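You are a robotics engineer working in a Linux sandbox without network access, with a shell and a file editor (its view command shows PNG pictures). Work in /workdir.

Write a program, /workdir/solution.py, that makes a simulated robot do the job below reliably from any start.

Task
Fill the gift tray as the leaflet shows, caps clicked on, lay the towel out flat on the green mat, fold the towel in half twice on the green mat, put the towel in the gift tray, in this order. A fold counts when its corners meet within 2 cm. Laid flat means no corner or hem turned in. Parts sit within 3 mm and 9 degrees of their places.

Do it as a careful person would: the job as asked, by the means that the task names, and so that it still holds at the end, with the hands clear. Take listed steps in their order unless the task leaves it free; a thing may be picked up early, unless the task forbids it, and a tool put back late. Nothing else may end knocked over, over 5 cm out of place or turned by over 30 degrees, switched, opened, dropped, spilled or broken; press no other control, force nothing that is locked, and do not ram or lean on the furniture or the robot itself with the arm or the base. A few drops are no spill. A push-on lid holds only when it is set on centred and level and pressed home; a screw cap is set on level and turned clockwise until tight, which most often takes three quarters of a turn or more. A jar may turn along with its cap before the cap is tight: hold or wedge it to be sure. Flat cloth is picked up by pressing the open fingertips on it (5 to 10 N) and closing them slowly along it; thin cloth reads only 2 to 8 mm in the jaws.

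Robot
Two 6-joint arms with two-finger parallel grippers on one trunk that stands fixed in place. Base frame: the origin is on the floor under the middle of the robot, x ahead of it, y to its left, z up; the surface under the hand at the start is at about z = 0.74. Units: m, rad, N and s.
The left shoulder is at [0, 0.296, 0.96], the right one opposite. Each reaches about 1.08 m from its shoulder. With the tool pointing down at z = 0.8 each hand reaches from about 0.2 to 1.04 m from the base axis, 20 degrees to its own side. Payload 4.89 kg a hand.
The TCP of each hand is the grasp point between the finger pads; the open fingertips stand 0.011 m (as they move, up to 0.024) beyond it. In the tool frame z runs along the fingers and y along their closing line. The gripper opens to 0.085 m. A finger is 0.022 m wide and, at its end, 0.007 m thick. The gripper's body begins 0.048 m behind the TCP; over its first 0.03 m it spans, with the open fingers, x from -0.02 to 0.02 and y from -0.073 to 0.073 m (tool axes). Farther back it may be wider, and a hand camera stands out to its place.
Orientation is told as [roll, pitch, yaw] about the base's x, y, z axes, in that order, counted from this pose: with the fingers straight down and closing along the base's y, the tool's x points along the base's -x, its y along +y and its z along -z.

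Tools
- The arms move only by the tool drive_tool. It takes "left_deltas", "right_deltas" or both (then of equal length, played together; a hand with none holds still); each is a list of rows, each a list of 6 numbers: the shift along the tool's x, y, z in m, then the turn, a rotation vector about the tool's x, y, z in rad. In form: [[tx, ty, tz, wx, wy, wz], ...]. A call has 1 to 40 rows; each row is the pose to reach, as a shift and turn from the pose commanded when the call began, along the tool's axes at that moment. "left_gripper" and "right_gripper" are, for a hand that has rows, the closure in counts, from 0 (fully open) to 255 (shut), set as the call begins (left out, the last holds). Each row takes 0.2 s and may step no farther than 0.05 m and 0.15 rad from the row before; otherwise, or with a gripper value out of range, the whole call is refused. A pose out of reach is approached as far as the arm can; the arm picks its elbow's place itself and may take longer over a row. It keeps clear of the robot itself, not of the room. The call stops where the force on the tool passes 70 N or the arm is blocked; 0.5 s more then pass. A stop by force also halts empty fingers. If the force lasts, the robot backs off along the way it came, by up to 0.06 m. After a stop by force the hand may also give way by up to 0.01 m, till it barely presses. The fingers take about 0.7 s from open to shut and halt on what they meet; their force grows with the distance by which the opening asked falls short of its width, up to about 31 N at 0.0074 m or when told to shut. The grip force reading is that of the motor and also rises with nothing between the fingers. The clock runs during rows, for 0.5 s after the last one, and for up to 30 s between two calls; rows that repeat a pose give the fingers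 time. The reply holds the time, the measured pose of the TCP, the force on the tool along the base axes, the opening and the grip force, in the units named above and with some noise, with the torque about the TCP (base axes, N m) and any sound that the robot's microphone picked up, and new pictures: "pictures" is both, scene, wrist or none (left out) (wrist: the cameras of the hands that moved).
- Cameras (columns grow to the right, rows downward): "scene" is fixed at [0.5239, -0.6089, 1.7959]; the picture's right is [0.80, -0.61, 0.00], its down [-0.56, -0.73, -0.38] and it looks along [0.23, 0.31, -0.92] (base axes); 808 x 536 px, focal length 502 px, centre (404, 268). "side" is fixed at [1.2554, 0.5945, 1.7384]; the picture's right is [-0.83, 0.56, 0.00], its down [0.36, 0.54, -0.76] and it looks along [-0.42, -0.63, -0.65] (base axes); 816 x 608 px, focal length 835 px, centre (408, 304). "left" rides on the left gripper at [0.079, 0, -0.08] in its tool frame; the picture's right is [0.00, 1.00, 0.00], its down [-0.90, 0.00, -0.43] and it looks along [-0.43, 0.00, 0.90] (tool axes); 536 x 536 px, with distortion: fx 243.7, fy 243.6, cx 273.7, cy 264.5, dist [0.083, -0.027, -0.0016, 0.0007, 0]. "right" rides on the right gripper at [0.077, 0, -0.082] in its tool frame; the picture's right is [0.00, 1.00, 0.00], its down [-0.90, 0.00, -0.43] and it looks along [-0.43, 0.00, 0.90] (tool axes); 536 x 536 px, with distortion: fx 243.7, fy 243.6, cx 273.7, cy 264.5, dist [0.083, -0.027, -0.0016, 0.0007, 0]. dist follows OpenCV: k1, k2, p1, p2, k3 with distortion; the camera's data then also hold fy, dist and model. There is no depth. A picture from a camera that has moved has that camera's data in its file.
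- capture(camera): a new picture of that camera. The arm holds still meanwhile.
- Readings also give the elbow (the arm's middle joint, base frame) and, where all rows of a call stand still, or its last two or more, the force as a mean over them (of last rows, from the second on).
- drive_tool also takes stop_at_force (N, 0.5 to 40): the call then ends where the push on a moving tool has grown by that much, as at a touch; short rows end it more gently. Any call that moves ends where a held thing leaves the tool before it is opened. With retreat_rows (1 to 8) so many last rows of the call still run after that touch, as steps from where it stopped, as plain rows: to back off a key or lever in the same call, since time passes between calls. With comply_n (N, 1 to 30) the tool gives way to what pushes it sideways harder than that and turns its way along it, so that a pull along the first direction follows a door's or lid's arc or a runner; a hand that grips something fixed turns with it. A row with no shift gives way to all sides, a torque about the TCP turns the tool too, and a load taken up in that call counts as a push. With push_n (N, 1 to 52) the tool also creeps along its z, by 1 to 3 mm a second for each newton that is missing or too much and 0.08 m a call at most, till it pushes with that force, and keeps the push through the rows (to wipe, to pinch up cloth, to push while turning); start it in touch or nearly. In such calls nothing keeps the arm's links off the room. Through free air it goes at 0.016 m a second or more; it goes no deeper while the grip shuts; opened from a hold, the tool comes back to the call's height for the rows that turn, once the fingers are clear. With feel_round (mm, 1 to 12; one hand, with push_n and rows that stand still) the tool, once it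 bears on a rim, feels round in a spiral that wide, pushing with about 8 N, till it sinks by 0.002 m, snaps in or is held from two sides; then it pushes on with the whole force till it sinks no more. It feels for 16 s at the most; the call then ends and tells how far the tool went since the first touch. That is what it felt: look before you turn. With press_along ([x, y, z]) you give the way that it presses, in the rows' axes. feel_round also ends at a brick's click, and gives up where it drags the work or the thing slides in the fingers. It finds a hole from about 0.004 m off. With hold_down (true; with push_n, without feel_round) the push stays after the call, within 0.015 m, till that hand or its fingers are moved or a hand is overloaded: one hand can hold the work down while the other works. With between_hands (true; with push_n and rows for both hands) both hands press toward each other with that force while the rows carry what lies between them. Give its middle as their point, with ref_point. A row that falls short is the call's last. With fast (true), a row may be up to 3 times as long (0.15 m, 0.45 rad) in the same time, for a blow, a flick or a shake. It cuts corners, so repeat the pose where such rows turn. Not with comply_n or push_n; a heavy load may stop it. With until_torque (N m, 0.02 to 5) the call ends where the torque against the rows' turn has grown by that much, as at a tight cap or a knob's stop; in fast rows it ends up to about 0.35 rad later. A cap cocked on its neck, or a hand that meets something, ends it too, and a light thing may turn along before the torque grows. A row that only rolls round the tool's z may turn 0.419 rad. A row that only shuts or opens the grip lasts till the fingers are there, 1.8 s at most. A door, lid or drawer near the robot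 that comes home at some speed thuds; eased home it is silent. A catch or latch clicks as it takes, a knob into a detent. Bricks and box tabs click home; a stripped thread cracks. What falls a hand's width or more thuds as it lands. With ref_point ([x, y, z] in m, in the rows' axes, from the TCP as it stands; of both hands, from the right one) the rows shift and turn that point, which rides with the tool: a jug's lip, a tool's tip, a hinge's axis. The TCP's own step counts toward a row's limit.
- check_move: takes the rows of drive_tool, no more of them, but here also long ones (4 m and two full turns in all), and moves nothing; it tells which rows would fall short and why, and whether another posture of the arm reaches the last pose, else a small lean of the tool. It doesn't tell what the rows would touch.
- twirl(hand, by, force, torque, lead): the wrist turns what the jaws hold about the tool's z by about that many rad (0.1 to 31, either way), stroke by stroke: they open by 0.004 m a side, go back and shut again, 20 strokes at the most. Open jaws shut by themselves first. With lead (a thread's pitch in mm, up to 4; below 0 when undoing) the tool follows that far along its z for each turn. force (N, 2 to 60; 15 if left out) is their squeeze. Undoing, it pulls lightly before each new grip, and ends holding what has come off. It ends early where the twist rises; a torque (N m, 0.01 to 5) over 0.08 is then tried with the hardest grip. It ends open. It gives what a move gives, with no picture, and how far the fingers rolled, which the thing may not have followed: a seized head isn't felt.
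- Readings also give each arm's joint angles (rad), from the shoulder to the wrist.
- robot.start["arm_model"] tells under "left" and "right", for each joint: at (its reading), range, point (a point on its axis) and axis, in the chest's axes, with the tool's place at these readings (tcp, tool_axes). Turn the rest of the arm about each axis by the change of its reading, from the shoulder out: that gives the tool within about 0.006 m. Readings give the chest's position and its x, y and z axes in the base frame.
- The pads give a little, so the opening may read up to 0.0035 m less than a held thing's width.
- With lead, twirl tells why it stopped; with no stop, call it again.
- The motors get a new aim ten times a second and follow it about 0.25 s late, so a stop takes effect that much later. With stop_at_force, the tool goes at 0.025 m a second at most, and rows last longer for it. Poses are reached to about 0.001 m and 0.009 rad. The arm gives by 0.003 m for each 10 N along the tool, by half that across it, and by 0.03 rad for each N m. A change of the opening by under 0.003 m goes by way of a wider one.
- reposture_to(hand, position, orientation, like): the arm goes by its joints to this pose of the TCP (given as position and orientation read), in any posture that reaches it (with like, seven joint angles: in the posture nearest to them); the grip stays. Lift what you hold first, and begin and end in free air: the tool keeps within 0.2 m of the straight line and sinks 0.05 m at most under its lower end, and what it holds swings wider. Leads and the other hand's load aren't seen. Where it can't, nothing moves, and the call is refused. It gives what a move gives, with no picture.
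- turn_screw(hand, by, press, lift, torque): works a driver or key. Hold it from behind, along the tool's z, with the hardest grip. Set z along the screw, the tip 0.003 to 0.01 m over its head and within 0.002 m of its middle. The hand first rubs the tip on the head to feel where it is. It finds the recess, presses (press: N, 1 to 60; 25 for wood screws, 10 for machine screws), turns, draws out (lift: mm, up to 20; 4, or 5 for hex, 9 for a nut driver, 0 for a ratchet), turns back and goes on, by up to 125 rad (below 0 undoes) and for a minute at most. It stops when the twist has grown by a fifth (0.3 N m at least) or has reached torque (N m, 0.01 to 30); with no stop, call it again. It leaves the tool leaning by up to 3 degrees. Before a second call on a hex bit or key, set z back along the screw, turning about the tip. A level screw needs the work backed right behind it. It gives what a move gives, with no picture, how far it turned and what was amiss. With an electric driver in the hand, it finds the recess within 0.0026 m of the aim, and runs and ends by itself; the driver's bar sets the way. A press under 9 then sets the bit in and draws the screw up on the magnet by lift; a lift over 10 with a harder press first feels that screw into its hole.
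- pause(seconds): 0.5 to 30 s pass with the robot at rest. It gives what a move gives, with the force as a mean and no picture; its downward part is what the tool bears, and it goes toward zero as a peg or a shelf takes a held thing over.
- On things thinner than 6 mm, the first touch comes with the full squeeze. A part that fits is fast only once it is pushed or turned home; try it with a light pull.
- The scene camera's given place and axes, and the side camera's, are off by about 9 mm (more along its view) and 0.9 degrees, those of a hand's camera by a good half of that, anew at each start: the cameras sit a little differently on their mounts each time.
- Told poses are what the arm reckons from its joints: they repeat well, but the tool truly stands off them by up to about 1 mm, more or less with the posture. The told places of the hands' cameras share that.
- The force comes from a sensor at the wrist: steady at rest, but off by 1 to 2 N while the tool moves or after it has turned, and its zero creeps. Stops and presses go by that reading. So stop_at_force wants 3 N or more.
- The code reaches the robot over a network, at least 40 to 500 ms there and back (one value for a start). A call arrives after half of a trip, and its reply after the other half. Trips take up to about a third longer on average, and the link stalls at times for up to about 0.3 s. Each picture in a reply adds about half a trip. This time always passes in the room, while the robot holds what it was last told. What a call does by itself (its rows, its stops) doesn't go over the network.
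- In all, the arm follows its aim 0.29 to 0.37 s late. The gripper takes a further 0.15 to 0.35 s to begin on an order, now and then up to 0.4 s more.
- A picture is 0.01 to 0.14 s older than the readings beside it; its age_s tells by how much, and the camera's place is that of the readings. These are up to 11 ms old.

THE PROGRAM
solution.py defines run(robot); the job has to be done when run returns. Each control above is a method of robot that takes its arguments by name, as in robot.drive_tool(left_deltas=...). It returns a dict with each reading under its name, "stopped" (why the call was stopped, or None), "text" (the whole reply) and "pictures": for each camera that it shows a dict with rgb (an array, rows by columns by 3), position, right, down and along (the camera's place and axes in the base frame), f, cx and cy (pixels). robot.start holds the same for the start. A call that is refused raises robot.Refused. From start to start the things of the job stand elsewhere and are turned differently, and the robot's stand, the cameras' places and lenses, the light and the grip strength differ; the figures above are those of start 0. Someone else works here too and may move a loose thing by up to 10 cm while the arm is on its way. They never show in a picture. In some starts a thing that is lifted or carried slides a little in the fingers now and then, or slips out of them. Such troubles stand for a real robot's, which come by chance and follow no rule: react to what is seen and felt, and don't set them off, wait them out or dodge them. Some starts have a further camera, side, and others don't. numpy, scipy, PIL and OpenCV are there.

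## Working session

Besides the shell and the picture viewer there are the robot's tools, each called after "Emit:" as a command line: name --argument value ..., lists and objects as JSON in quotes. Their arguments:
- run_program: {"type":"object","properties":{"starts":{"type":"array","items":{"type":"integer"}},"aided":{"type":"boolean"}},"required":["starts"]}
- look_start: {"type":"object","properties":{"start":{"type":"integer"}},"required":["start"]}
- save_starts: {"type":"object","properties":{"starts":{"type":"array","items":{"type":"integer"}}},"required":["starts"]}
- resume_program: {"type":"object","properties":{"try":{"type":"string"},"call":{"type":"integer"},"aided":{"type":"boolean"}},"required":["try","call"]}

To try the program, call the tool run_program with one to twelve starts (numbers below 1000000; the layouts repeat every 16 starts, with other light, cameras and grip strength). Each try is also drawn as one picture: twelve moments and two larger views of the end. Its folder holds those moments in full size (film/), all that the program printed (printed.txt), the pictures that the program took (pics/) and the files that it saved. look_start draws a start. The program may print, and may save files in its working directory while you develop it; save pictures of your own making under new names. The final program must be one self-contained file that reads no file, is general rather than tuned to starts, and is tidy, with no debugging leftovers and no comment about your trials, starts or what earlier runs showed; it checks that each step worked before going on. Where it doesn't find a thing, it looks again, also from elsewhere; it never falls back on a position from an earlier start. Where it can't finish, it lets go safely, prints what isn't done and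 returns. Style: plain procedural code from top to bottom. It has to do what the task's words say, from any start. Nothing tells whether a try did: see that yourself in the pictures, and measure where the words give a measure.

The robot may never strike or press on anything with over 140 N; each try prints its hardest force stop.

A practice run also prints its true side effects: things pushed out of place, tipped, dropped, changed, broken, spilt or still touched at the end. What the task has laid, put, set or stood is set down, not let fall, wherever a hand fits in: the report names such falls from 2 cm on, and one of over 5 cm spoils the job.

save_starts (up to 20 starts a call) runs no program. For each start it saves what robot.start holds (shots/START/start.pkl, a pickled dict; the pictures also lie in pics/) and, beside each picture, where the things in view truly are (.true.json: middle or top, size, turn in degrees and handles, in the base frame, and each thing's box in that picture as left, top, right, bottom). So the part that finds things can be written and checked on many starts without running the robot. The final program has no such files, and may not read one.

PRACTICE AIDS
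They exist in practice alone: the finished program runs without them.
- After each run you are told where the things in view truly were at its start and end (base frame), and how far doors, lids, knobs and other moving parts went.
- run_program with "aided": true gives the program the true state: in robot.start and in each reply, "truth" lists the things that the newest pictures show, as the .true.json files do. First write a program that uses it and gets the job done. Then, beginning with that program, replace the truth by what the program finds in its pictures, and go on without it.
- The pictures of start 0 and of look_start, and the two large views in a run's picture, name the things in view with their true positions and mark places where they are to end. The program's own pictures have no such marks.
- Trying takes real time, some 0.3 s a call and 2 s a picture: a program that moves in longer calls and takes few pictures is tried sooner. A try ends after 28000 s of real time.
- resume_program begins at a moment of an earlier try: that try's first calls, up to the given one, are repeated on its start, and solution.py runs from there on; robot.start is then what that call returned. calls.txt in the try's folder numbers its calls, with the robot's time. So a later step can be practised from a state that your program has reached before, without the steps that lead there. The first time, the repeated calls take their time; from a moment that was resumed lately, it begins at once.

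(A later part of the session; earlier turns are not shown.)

```bash
cd /workdir && ls && wc -l src/*.py && cut -c1-260 runs/041_start2/log.txt
```

```text
__pycache__
build.sh
fo.py
ld.py
lg.sh
lint.py
mont.py
pe.py
pics
rs.py
runs
shots
sm.py
solution.py
spread.py
src
start0
t1.py
t10.py
t11.py
t12.py
t13.py
t14.py
t15.py
t16.py
t17.py
t2.py
t3.py
t4.py
t5.py
t6.py
t7.py
t8.py
t9.py
tops.py
tune.py
v
vis.py
   240 src/camera.py
    51 src/dev.py
    44 src/e1.py
    16 src/e2.py
    24 src/e3.py
    32 src/e4.py
    18 src/e5.py
    27 src/e6.py
    47 src/e7.py
    57 src/e8.py
    22 src/e9.py
   170 src/fill.py
   180 src/find.py
   126 src/grasp.py
   201 src/motion.py
    10 src/rs.py
   188 src/shapes.py
   465 src/towel.py
   340 src/towel_old.py
   396 src/towel_v2.py
   436 src/towel_v3.py
  3090 total
resume 178.0 178.0 2
   towel [[0.636, 0.108, 0.759], [0.904, 0.118, 0.744], [0.903, -0.3, 0.743], [0.627, -0.298, 0.743]] 0.98
edges [-0.20548393 -0.02016439  0.        ] [-3.09999967e-04  3.87499876e-01  0.00000000e+00]
[slid] t=198.0 real=34 stop= | l [0.5943, 0.0812, 0.7668] o=0.0356 F=[2.1, -0.4, 4.7] | r [0.5923, -0.262, 0.7669] o=0.0356 F=[2.2, 1.3, 5.0]  
   towel [[0.543, 0.111, 0.732], [0.815, 0.12, 0.745], [0.82, -0.298, 0.743], [0.544, -0.3, 0.733]] 1.0
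[before] t=211.2 real=49 stop= | l [0.4991, 0.082, 0.7521] o=0.0604 F=[1.5, 0.7, 1.0] | r [0.5014, -0.2708, 0.7704] o=0.0604 F=[-1.1, -0.6, -1.3]  right hand out of reach, approached as far as the arm can: row 19 (row 19: joint 4 at its end (1 is at the should
[gripped] t=216.5 real=59 stop= | l [0.5448, 0.0817, 0.7522] o=0.0136 F=[0.4, -0.5, 2.3] | r [0.5452, -0.2718, 0.754] o=0.0036 F=[0.3, 0.8, 0.2]  
   towel [[0.545, 0.108, 0.741], [0.815, 0.12, 0.745], [0.82, -0.298, 0.743], [0.546, -0.299, 0.752]] 1.0
   towel [[0.545, 0.108, 0.741], [0.815, 0.12, 0.745], [0.82, -0.298, 0.743], [0.546, -0.299, 0.752]] 1.0
   towel [[0.545, 0.108, 0.741], [0.815, 0.12, 0.745], [0.82, -0.298, 0.743], [0.546, -0.299, 0.752]] 1.0
[folded] t=223.0 real=87 stop= | l [0.7968, 0.0845, 0.7793] o=0.0104 F=[-0.6, -3.3, 0.0] | r [0.803, -0.2812, 0.7814] o=0.0032 F=[-0.2, 4.1, 0.6]  
   towel [[0.788, 0.113, 0.774], [0.816, 0.119, 0.745], [0.826, -0.298, 0.743], [0.802, -0.307, 0.782]] 0.52
   towel [[0.788, 0.113, 0.774], [0.816, 0.119, 0.745], [0.826, -0.298, 0.743], [0.802, -0.307, 0.782]] 0.52
   towel [[0.81, 0.114, 0.76], [0.816, 0.119, 0.743], [0.826, -0.297, 0.743], [0.824, -0.296, 0.752]] 0.52
[FOLD1] t=235.6 real=110 stop= | l [0.4207, 0.4211, 1.0574] o=0.0304 F=[-1.0, -0.7, -0.8] | r [0.7837, -0.0898, 1.0758] o=0.0852 F=[1.4, 0.8, 0.7]  
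[slid] t=250.6 real=140 stop= | l [0.7462, 0.2764, 0.7593] o=0.0804 F=[-0.1, -2.3, 5.2] | r [0.4188, -0.5996, 1.0599] o=0.0852 F=[1.3, 0.5, 2.0]  
   towel [[0.811, 0.329, 0.739], [0.815, 0.327, 0.724], [0.819, -0.085, 0.743], [0.816, -0.084, 0.752]] 0.52
[before] t=261.2 real=161 stop= | l [0.7586, 0.372, 0.75] o=0.06 F=[0.3, -0.4, -0.4] | r [0.4188, -0.5996, 1.0598] o=0.0852 F=[1.5, 0.0, 1.1]  
[gripped] t=266.4 real=172 stop= | l [0.7584, 0.3263, 0.7506] o=0.0156 F=[0.2, 0.0, 0.1] | r [0.4188, -0.5996, 1.0598] o=0.0852 F=[1.0, 0.5, 0.9]  
   towel [[0.806, 0.323, 0.776], [0.808, 0.327, 0.73], [0.819, -0.085, 0.743], [0.816, -0.084, 0.752]] 0.52
   towel [[0.806, 0.323, 0.776], [0.808, 0.327, 0.73], [0.819, -0.085, 0.743], [0.816, -0.084, 0.752]] 0.52
[folded] t=274.8 real=207 stop= | l [0.7682, -0.056, 0.7899] o=0.0064 F=[0.8, 1.2, 0.8] | r [0.4188, -0.5996, 1.0598] o=0.0852 F=[1.1, 1.2, 1.0]  
   towel [[0.818, -0.069, 0.783], [0.803, -0.017, 0.779], [0.813, -0.104, 0.743], [0.81, -0.103, 0.752]] 0.28
   towel [[0.816, -0.082, 0.758], [0.825, -0.075, 0.764], [0.813, -0.104, 0.743], [0.81, -0.103, 0.752]] 0.29
[FOLD2] t=287.8 real=228 stop= | l [0.4205, 0.4201, 1.059] o=0.0304 F=[0.1, 1.3, 0.6] | r [0.7916, 0.0103, 0.986] o=0.0852 F=[1.1, 0.7, 0.9]  
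[turned] t=298.5 real=260 stop= | r [0.6388, -0.1093, 0.7632] o=0.0868 F=[1.8, -0.3, 6.4]  
   towel [[0.558, -0.173, 0.759], [0.568, -0.181, 0.764], [0.546, -0.173, 0.722], [0.54, -0.168, 0.734]] 0.28
[EDGE] t=303.5 real=270 stop= | l [0.4203, 0.4201, 1.059] o=0.0304 F=[1.1, 0.6, 0.6] | r [0.676, -0.11, 0.9839] o=0.0852 F=[-0.2, 0.0, 0.1]  
[before] t=308.4 real=275 stop= | l [0.4204, 0.42, 1.059] o=0.0304 F=[0.2, 0.8, 0.9] | r [0.498, -0.1241, 0.7577] o=0.0604 F=[-0.6, -1.2, -1.1]  
[gripped] t=314.2 real=290 stop= | l [0.4203, 0.4201, 1.059] o=0.0304 F=[0.3, 1.3, 0.5] | r [0.5432, -0.1243, 0.7576] o=0.0088 F=[0.7, 0.4, 1.2]  
   towel [[0.555, -0.172, 0.754], [0.565, -0.179, 0.767], [0.551, -0.172, 0.713], [0.557, -0.159, 0.734]] 0.27
   towel [[0.555, -0.172, 0.754], [0.565, -0.179, 0.767], [0.551, -0.172, 0.713], [0.557, -0.159, 0.734]] 0.27
[lifted] t=318.6 real=321 stop= | r [0.7171, -0.1248, 1.0126] o=0.008 F=[-0.3, 1.9, 0.0]  
   towel [[0.716, -0.171, 0.999], [0.735, -0.179, 0.991], [0.654, -0.107, 0.814], [0.701, -0.16, 0.985]] 0.1
[laid] t=330.7 real=377 stop= | r [0.6655, -0.4596, 0.7878] o=0.0072 F=[1.2, 0.9, 1.9]  
   towel [[0.671, -0.508, 0.755], [0.686, -0.517, 0.762], [0.744, -0.513, 0.75], [0.643, -0.494, 0.749]] 0.26
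```

```bash
cd /workdir && cat src/motion.py src/camera.py
```

```text
import functools
import math

import cv2
import numpy as np
from scipy import fft, ndimage, optimize, spatial
from scipy.spatial.transform import Rotation

# ---------------------------------------------------------------- geometry

TABLE = 0.74
UP = np.array([0.0, 0.0, 1.0])
TOOL_DOWN = np.diag([-1.0, 1.0, -1.0])
HANDS = ("left", "right")
CAMERA_PLACE = np.array([0.078, 0.0, -0.081])
MAT_SIZE = np.array([0.35, 0.47])

state = {}


class GiveUp(Exception):
    """A step could not be finished."""


def vec(*values):
    return np.array(values, float)


def unit(v):
    return np.asarray(v, float) / (np.linalg.norm(v) + 1e-12)


def norm(v):
    return float(np.linalg.norm(v))


def wrap(angle, period=2 * math.pi):
    return (angle + period / 2) % period - period / 2


def heading(angle):
    return vec(math.cos(angle), math.sin(angle), 0.0)


def bearing(v):
    return math.atan2(v[1], v[0])


def at_height(point, z):
    return vec(point[0], point[1], z)


def turn(rotation_vector):
    return Rotation.from_rotvec(rotation_vector).as_matrix()


def turn_between(a, b):
    """Rotation vector, in base axes, that takes the axes a to the axes b."""
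    return Rotation.from_matrix(b @ a.T).as_rotvec()


def hand_axes(yaw=0.0, lean=0.0):
    """Tool axes with a level closing line; a positive lean points the fingers away from the camera's side."""
    return turn(UP * yaw) @ turn([0.0, -lean, 0.0]) @ TOOL_DOWN


def tip_length(opening):
    """How far the fingertips stand beyond the TCP; they swing on an arc as they close."""
    return float(np.interp(opening, [0.0, 0.009, 0.025, 0.045, 0.065, 0.085],
                           [0.0238, 0.0241, 0.0236, 0.0214, 0.0175, 0.0108]))


def counts(opening):
    return int(np.clip(round(255 * (1 - opening / 0.085)), 0, 255))


# ---------------------------------------------------------------- what the arms can reach

def arm_posture(hand, point, axes):
    """Heading of the arm, spare length of the arm, angle of the last joint and place of the first wrist joint."""
    side = 1.0 if hand == "left" else -1.0
    shoulder = vec(0.06, 0.42 * side, 0.96)
    wrist = point - 0.242 * axes[:, 2] - shoulder
    direction = bearing(wrist) + side * math.asin(min(1.0, 0.134 / norm(wrist[:2])))
    across = heading(direction + math.pi / 2)
    link = unit(np.cross(axes[:, 2], across))
    first_wrist = wrist - 0.1 * link
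    first_wrist -= across * (first_wrist @ across)
    roll = math.atan2(link @ axes[:, 1], -link @ axes[:, 0])
    return direction, 0.817 - norm(first_wrist), roll, first_wrist + shoulder


def in_reach(hand, point, axes, spare=0.008):
    _, length, roll, first_wrist = arm_posture(hand, point, axes)
    return length > spare and abs(roll) < 2.98 and first_wrist[2] > TABLE + 0.11


def tilt_and_yaw(hand, point, axes):
    """Split tool axes into a tilt off the plumb line and a yaw that the last joint can take."""
    swing = np.cross(-UP, axes[:, 2])
    tilt = unit(swing) * math.atan2(norm(swing), -axes[2, 2])
    direction = arm_posture(hand, point, axes)[0]
    return tilt, direction + wrap(bearing(-(turn(-tilt) @ axes)[:, 0]) - direction)


# ---------------------------------------------------------------- moving the arms

def note(reply):
    state["reply"] = reply
    return reply


def reading(hand, name):
    return np.array(state["reply"][hand + "_" + name], float)


def measured(hand):
    return reading(hand, "position"), Rotation.from_euler("xyz", reading(hand, "orientation")).as_matrix() @ TOOL_DOWN


def opening(hand):
    return float(reading(hand, "opening"))


def aim(hand):
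    """The pose that the hand was last told to take."""
    return state["aim"][hand]


def drive(poses, grips=None, **options):
    """Play absolute poses, one per row, as calls of drive_tool; ends early when a call is stopped."""
    length = len(next(iter(poses.values())))
    for first in range(0, length, 40):
        arguments = dict(options)
        for hand, rows in poses.items():
            p0, r0 = aim(hand)
            arguments[hand + "_deltas"] = [
                [float(x) for x in np.r_[r0.T @ (p - p0), r0.T @ turn_between(r0, r)]] for p, r in rows[first:first + 40]]
            if grips and hand in grips:
                arguments[hand + "_gripper"] = grips[hand]
        reply = note(state["robot"].drive_tool(**arguments))
        for hand, rows in poses.items():
            p, r = rows[first:first + 40][-1]
            seen_p, seen_r = measured(hand)
            yielded = reply["stopped"] or "push_n" in options or "comply_n" in options
            lost = norm(seen_p - p) > 0.006 or norm(turn_between(seen_r, r)) > 0.04
            state["aim"][hand] = (seen_p, seen_r) if yielded or lost else (p, r)
        if reply["stopped"]:
            break
    return reply


def straight_rows(paths, step=0.045, turn_step=0.13):
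    """Rows in straight lines through the poses of each hand, all hands in step; the first pose is left out."""
    def coordinates(hand, point, axes):
        point = np.asarray(point, float)
        tilt, yaw = tilt_and_yaw(hand, point, axes)
        return np.r_[point, tilt, yaw]

    rows = {hand: [] for hand in paths}
    stops = np.array([[coordinates(hand, *pose) for pose in path] for hand, path in paths.items()]).swapaxes(0, 1)
    for here, legs in zip(stops, np.diff(stops, axis=0)):
        count = int(max(max(norm(leg[:3]) / step, norm(leg[3:]) / turn_step) for leg in legs)) + 1
        for hand, start, leg in zip(paths, here, legs):
            rows[hand] += [(c[:3], turn(c[3:6]) @ hand_axes(c[6])) for c in np.linspace(start, start + leg, count + 1)[1:]]
    return rows


def travel(paths, step=0.045, turn_step=0.13, rest=0, grips=None, **options):
    """Take the hands through their waypoints and hold them for some rows at the last."""
    rows = straight_rows({hand: [aim(hand)] + list(path) for hand, path in paths.items()}, step, turn_step)
    return drive({hand: rows[hand] + rows[hand][-1:] * rest for hand in paths}, grips, **options)


def move(hand, point, axes=None, grip=None, **options):
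    axes = aim(hand)[1] if axes is None else axes
    return travel({hand: [(point, axes)]}, grips=None if grip is None else {hand: grip}, **options)


def shift(hand, offset, **options):
    return move(hand, aim(hand)[0] + offset, **options)


def set_grip(hand, grip, rows=5, **options):
    return drive({hand: [aim(hand)] * rows}, {hand: grip}, **options)


def begin(robot):
    state.clear()
    state.update(robot=robot, reply=robot.start, mount={}, flip={})
    state["aim"] = {hand: measured(hand) for hand in HANDS}


def stretched_to(hand, point, axes, spare=0.025):
    """These axes, tilted away from the shoulder just as far as the arm needs to get to the point."""
    across = heading(arm_posture(hand, point, axes)[0] + math.pi / 2)
    for tilt in np.arange(0.0, 1.2, 0.04):
        tilted = turn(-across * tilt) @ axes
        if arm_posture(hand, point, tilted)[1] > spare:
            break
    return tilted


# ---------------------------------------------------------------- cameras

def make_view(picture, hand=None):
    """A picture with its camera; a hand camera is corrected by the measured error of its mount."""
    axes = np.column_stack([picture["right"], picture["down"], picture["along"]]).astype(float)
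    u, _, vt = np.linalg.svd(axes)
    view = {"rgb": np.asarray(picture["rgb"]), "hand": hand,
            "told": (np.array(picture["position"], float), u @ vt),
            "focal": vec(picture["f"], picture.get("fy", picture["f"])), "centre": vec(picture["cx"], picture["cy"]),
            "dist": np.array(picture.get("dist", np.zeros(5)), float)}
    if hand:
        view["tool"], view["opening"] = measured(hand), opening(hand)
    return mounted(view, state.get("mount", {}).get(hand, np.zeros(6)))


def mounted(view, error):
    place, axes = view["told"]
    return dict(view, place=place + axes @ error[:3], axes=axes @ turn(error[3:6]))


def project(view, points):
    local = (np.asarray(points, float) - view["place"]) @ view["axes"]
    depth = np.maximum(local[..., 2], 1e-3)
    x, y = np.clip(local[..., 0] / depth, -1.6, 1.6), np.clip(local[..., 1] / depth, -1.6, 1.6)
    k1, k2, p1, p2, k3 = view["dist"]
    r2 = x * x + y * y
    capped = np.minimum(r2, 2.6)
    radial = 1 + capped * (k1 + capped * (k2 + capped * k3))
    bent = np.stack([x * radial + 2 * p1 * x * y + p2 * (r2 + 2 * x * x),
                     y * radial + p1 * (r2 + 2 * y * y) + 2 * p2 * x * y], axis=-1)
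    return bent * view["focal"] + view["centre"]


def rays(view, pixels):
    matrix = np.array([[view["focal"][0], 0, view["centre"][0]], [0, view["focal"][1], view["centre"][1]], [0, 0, 1]])
    flat = cv2.undistortPointsIter(np.asarray(pixels, float).reshape(-1, 1, 2), matrix, view["dist"], None, None,
                                   (cv2.TERM_CRITERIA_COUNT, 20, 0)).reshape(-1, 2)
    directions = np.column_stack([flat, np.ones(len(flat))]) @ view["axes"].T
    return directions / np.linalg.norm(directions, axis=1, keepdims=True)


def on_plane(view, pixels, z):
    directions = rays(view, pixels)
    return view["place"] + directions * ((z - view["place"][2]) / directions[:, 2])[:, None]


def sample(image, pixels):
    """Bilinear lookup of a two-dimensional array of pixel places."""
    pixels = pixels.astype(np.float32)
    return cv2.remap(image, pixels[..., 0], pixels[..., 1], cv2.INTER_LINEAR, borderMode=cv2.BORDER_CONSTANT)


def plan_grid(middle, half_x, half_y, z, cell):
    """Points of a level grid; rows run along x and columns along y."""
    x, y = np.meshgrid(np.arange(-half_x, half_x, cell), np.arange(-half_y, half_y, cell), indexing="ij")
    return np.stack([x + middle[0], y + middle[1], np.full_like(x, z)], axis=-1)


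def look(camera):
    reply = state["robot"].capture(camera=camera)
    state["reply"]["truth"] = reply.get("truth")
    return make_view(reply["pictures"][camera], camera if camera in HANDS else None)


def look_from(hand, point, axes, **options):
    reply = move(hand, point, axes, rest=2, pictures="wrist", **options)
    return make_view(reply["pictures"][hand], hand)


def viewpoint(hand, target, distance, yaw, lean=0.0):
    """A tool pose whose camera has the target in the part of its picture that the fingers leave free."""
    axes = hand_axes(yaw, lean)
    for _ in range(3):
        sight = axes @ unit([-0.1, 0.0, 1.0])
        point = target - sight * distance - axes @ CAMERA_PLACE
        axes = stretched_to(hand, point, axes)
    return point, axes


def gripper_boxes(width):
    """The gripper as boxes (lowest corner, highest corner) in tool axes, for a given opening."""
    inner, tip = width / 2, tip_length(width)
    knuckle = 0.06 + 0.013 * width / 0.085
    boxes = [((-0.02, -0.04, -0.08), (0.02, 0.04, -0.048)), ((-0.04, -0.04, -0.15), (0.04, 0.04, -0.072))]
    finger = [((-0.011, inner, tip - 0.038), (0.011, inner + 0.0075, tip)),
              ((-0.008, inner, tip - 0.038), (0.008, inner + 0.014, tip - 0.02)),
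              ((-0.014, inner, tip - 0.054), (0.014, inner + 0.031, tip - 0.038)),
              ((-0.02, min(inner, 0.02), -0.08), (0.02, (inner + 0.031 + knuckle) / 2, tip - 0.05)),
              ((-0.014, 0.02, -0.1), (0.014, knuckle, -0.048))]
    for low, high in finger:
        boxes += [(low, high), ((low[0], -high[1], low[2]), (high[0], -low[1], high[2]))]
    return [(np.array(low), np.array(high)) for low, high in boxes]


def box_points(low, high, spacing):
    grids = [np.linspace(a, b, int((b - a) / spacing) + 2) for a, b in zip(low, high)]
    points = np.stack(np.meshgrid(*grids, indexing="ij"), axis=-1).reshape(-1, 3)
    return points[((points == low) | (points == high)).any(axis=1)]


def free_pixels(view, margin=5):
    """Where the picture shows the room and not the camera's own gripper."""
    free = np.ones(view["rgb"].shape[:2], np.uint8)
    if view["hand"]:
        point, axes = view["tool"]
        for low, high in gripper_boxes(view["opening"]):
            points = box_points(low, high, 0.01) @ axes.T + point
            points = points[(points - view["place"]) @ view["axes"][:, 2] > 0.01]
            cv2.fillConvexPoly(free, cv2.convexHull(project(view, points).round().astype(np.int32)), 0)
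    free[:2], free[-2:], free[:, :2], free[:, -2:] = 0, 0, 0, 0
    return cv2.erode(free, cv2.getStructuringElement(cv2.MORPH_ELLIPSE, (2 * margin + 1, 2 * margin + 1)))


def colour_ratios(rgb, blur=1.0):
    """Logarithms of red over green and of blue over green, which shade leaves as they are."""
    logs = np.log(cv2.GaussianBlur(rgb.astype(np.float32), (0, 0), blur) + 6)
    return logs[..., 0] - logs[..., 1], logs[..., 2] - logs[..., 1]


def largest_patch(mask):
    count, labels, stats, _ = cv2.connectedComponentsWithStats(mask.astype(np.uint8), connectivity=4)
    return labels == 1 + np.argmax(stats[1:, cv2.CC_STAT_AREA]) if count > 1 else np.zeros(mask.shape, bool)


def find_edges(view, image, free, points, tangents, reach, signed=False):
    """Seek the clearest step in the image across each piece of a model edge.

    Returns the pixels found, the normals that were searched along and the strength of each step.
    With signed, only steps down toward the right of the tangent, as seen from above, count.
    """
    pixels = project(view, points)
    along = project(view, points + tangents * 0.001) - pixels
    along /= np.linalg.norm(along, axis=1, keepdims=True) + 1e-9
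    normals = np.column_stack([-along[:, 1], along[:, 0]])
    offsets = np.arange(-reach - 1, reach + 1.01, 0.5)
    line = pixels[:, None] + normals[:, None] * offsets[None, :, None]
    profile = sum(sample(image, line + along[:, None] * side) for side in (-1.5, 0.0, 1.5)) / 3
    profile = profile.reshape(len(points), len(offsets), -1)
    step = profile[:, :-4] - profile[:, 4:]
    step = step[..., 0] if signed else np.linalg.norm(step, axis=2)
    offsets = offsets[2:-2]
    best = np.argmax(step * (1 - 0.3 * (offsets / reach) ** 2), axis=1)
    inner = np.clip(best, 1, len(offsets) - 2)
    before, peak, after = (step[np.arange(len(points)), inner + k] for k in (-1, 0, 1))
    fine = 0.25 * (after - before) / np.maximum(2 * peak - before - after, 1e-6)
    usable = (best == inner) & (np.abs(fine) < 0.75) & sample(free, line).all(axis=1)
    found = pixels + normals * (offsets[inner] + np.clip(fine, -0.75, 0.75))[:, None]
    return found, normals, np.where(usable, peak, 0.0)


def outline(corners, spacing, trim=0.0):
    """Points and tangents along a closed polygon, leaving out a stretch at each corner."""
    points, tangents = [], []
    for a, b in zip(corners, np.roll(corners, -1, axis=0)):
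        steps = np.linspace(trim, norm(b - a) - trim, max(2, int(norm(b - a) / spacing)))
        points += [a + unit(b - a) * s for s in steps]
        tangents += [unit(b - a)] * len(steps)
    return np.array(points), np.array(tangents)


def rectangle(middle, half_x, half_y, yaw=0.0):
    """Corners, counter-clockwise from above."""
    return np.array([middle + heading(yaw) * half_x * i + heading(yaw + math.pi / 2) * half_y * j
                     for i, j in ((1, 1), (-1, 1), (-1, -1), (1, -1))])


# ---------------------------------------------------------------- the mat, and the cameras' mounts measured on it

def park(hand):
    return move(hand, vec(0.42, 0.42 if hand == "left" else -0.6, 1.06), hand_axes())


def on_mat(x, y, z=TABLE):
    middle, yaw = state["mat"]
    return at_height(middle + turn(UP * yaw) @ vec(x, y, 0), z)


def rough_mat(view):
    """Middle and yaw of the green mat in one picture, or None."""
    grid = plan_grid((0.8, 0.0), 0.45, 0.7, TABLE, 0.004)
    red, blue = colour_ratios(view["rgb"])
    green = ((red < -0.17) & (blue < -0.15)).astype(np.uint8) * free_pixels(view)
    patch = largest_patch(cv2.morphologyEx(sample(green, project(view, grid)), cv2.MORPH_OPEN, np.ones((3, 3))))
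    if patch.sum() < 2000:
        return None
    middle, sides, angle = cv2.minAreaRect(grid[patch][:, :2].astype(np.float32))
    if np.abs(np.sort(sides) - MAT_SIZE).max() > 0.05:
        return None
    return vec(*middle, TABLE), wrap(math.radians(angle), math.pi / 2)


def fit_mount(views, middle, yaw):
    """Fit the error of a camera's mount, and the mat, to the mat's edges in that camera's pictures."""
    images = [cv2.GaussianBlur(v["rgb"].astype(np.float32), (0, 0), 0.8) @ np.float32([-0.5, 1, -0.5]) for v in views]
    frees = [free_pixels(v, 22) for v in views]
    square, sides = outline(rectangle(np.zeros(3), 1.0, 1.0), 0.025, 0.03)

    def border(x):
        axes = turn(UP * x[9])
        return (square * vec(x[10], x[11], 0) / 2) @ axes.T + x[6:9], sides @ axes.T

    def errors(x):
        points = border(x)[0]
        misses = [np.sum((project(mounted(v, x), points[good]) - found) * normals, axis=1)
                  for v, (good, found, normals) in zip(views, edges)]
        return np.concatenate(misses + [(x - guess) / spread])

    guess = np.r_[np.zeros(6), middle, yaw, MAT_SIZE]
    spread = np.r_[[0.01] * 3, [0.02] * 3, 0.05, 0.05, 0.0005, 0.1, 0.002, 0.002]
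    x = guess
    for reach in (36, 16, 7, 3, 3):
        edges = []
        for view, image, free in zip(views, images, frees):
            found, normals, strength = find_edges(mounted(view, x), image, free, *border(x), reach, signed=True)
            good = strength > 5
            edges.append((good, found[good], normals[good]))
        fit = optimize.least_squares(errors, x, x_scale=spread, loss="soft_l1", f_scale=reach / 10)
        x = fit.x
    return x, float(np.median(np.abs(fit.fun))), len(fit.fun)


def calibrate(hand):
    """Measure how the hand's camera sits on its mount, by looking at the mat from several sides."""
    middle, yaw = state["mat"]
    side = 1.0 if hand == "left" else -1.0
    corner = middle + turn(UP * yaw) @ (vec(-MAT_SIZE[0], side * MAT_SIZE[1], 0) / 2)
    between = (middle + corner) / 2
    plan = [(between, 0.42, 0.0, 0.0), (between, 0.36, 1.3, -0.25), (corner, 0.2, 2.2, 0.0), (corner, 0.22, 0.9, 0.4),
            (corner, 0.2, 0.0, -0.35), (corner, 0.22, -0.9, 0.4), (corner, 0.2, -2.2, 0.0), (between, 0.36, -1.3, -0.25)]
    views = [look_from(hand, *viewpoint(hand, target, distance, angle - 0.3 * side, lean), grip=0)
             for target, distance, angle, lean in plan]
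    x, miss, count = fit_mount(views, middle, yaw)
    print("calib", hand, "[" + " ".join("%.4f" % a for a in x) + "]", miss, count)
    if miss > 0.8 or count < 200:
        return False
    state["mount"][hand] = x[:6]
    state["mat"] = at_height(x[6:9], TABLE), x[9]
    return True
```

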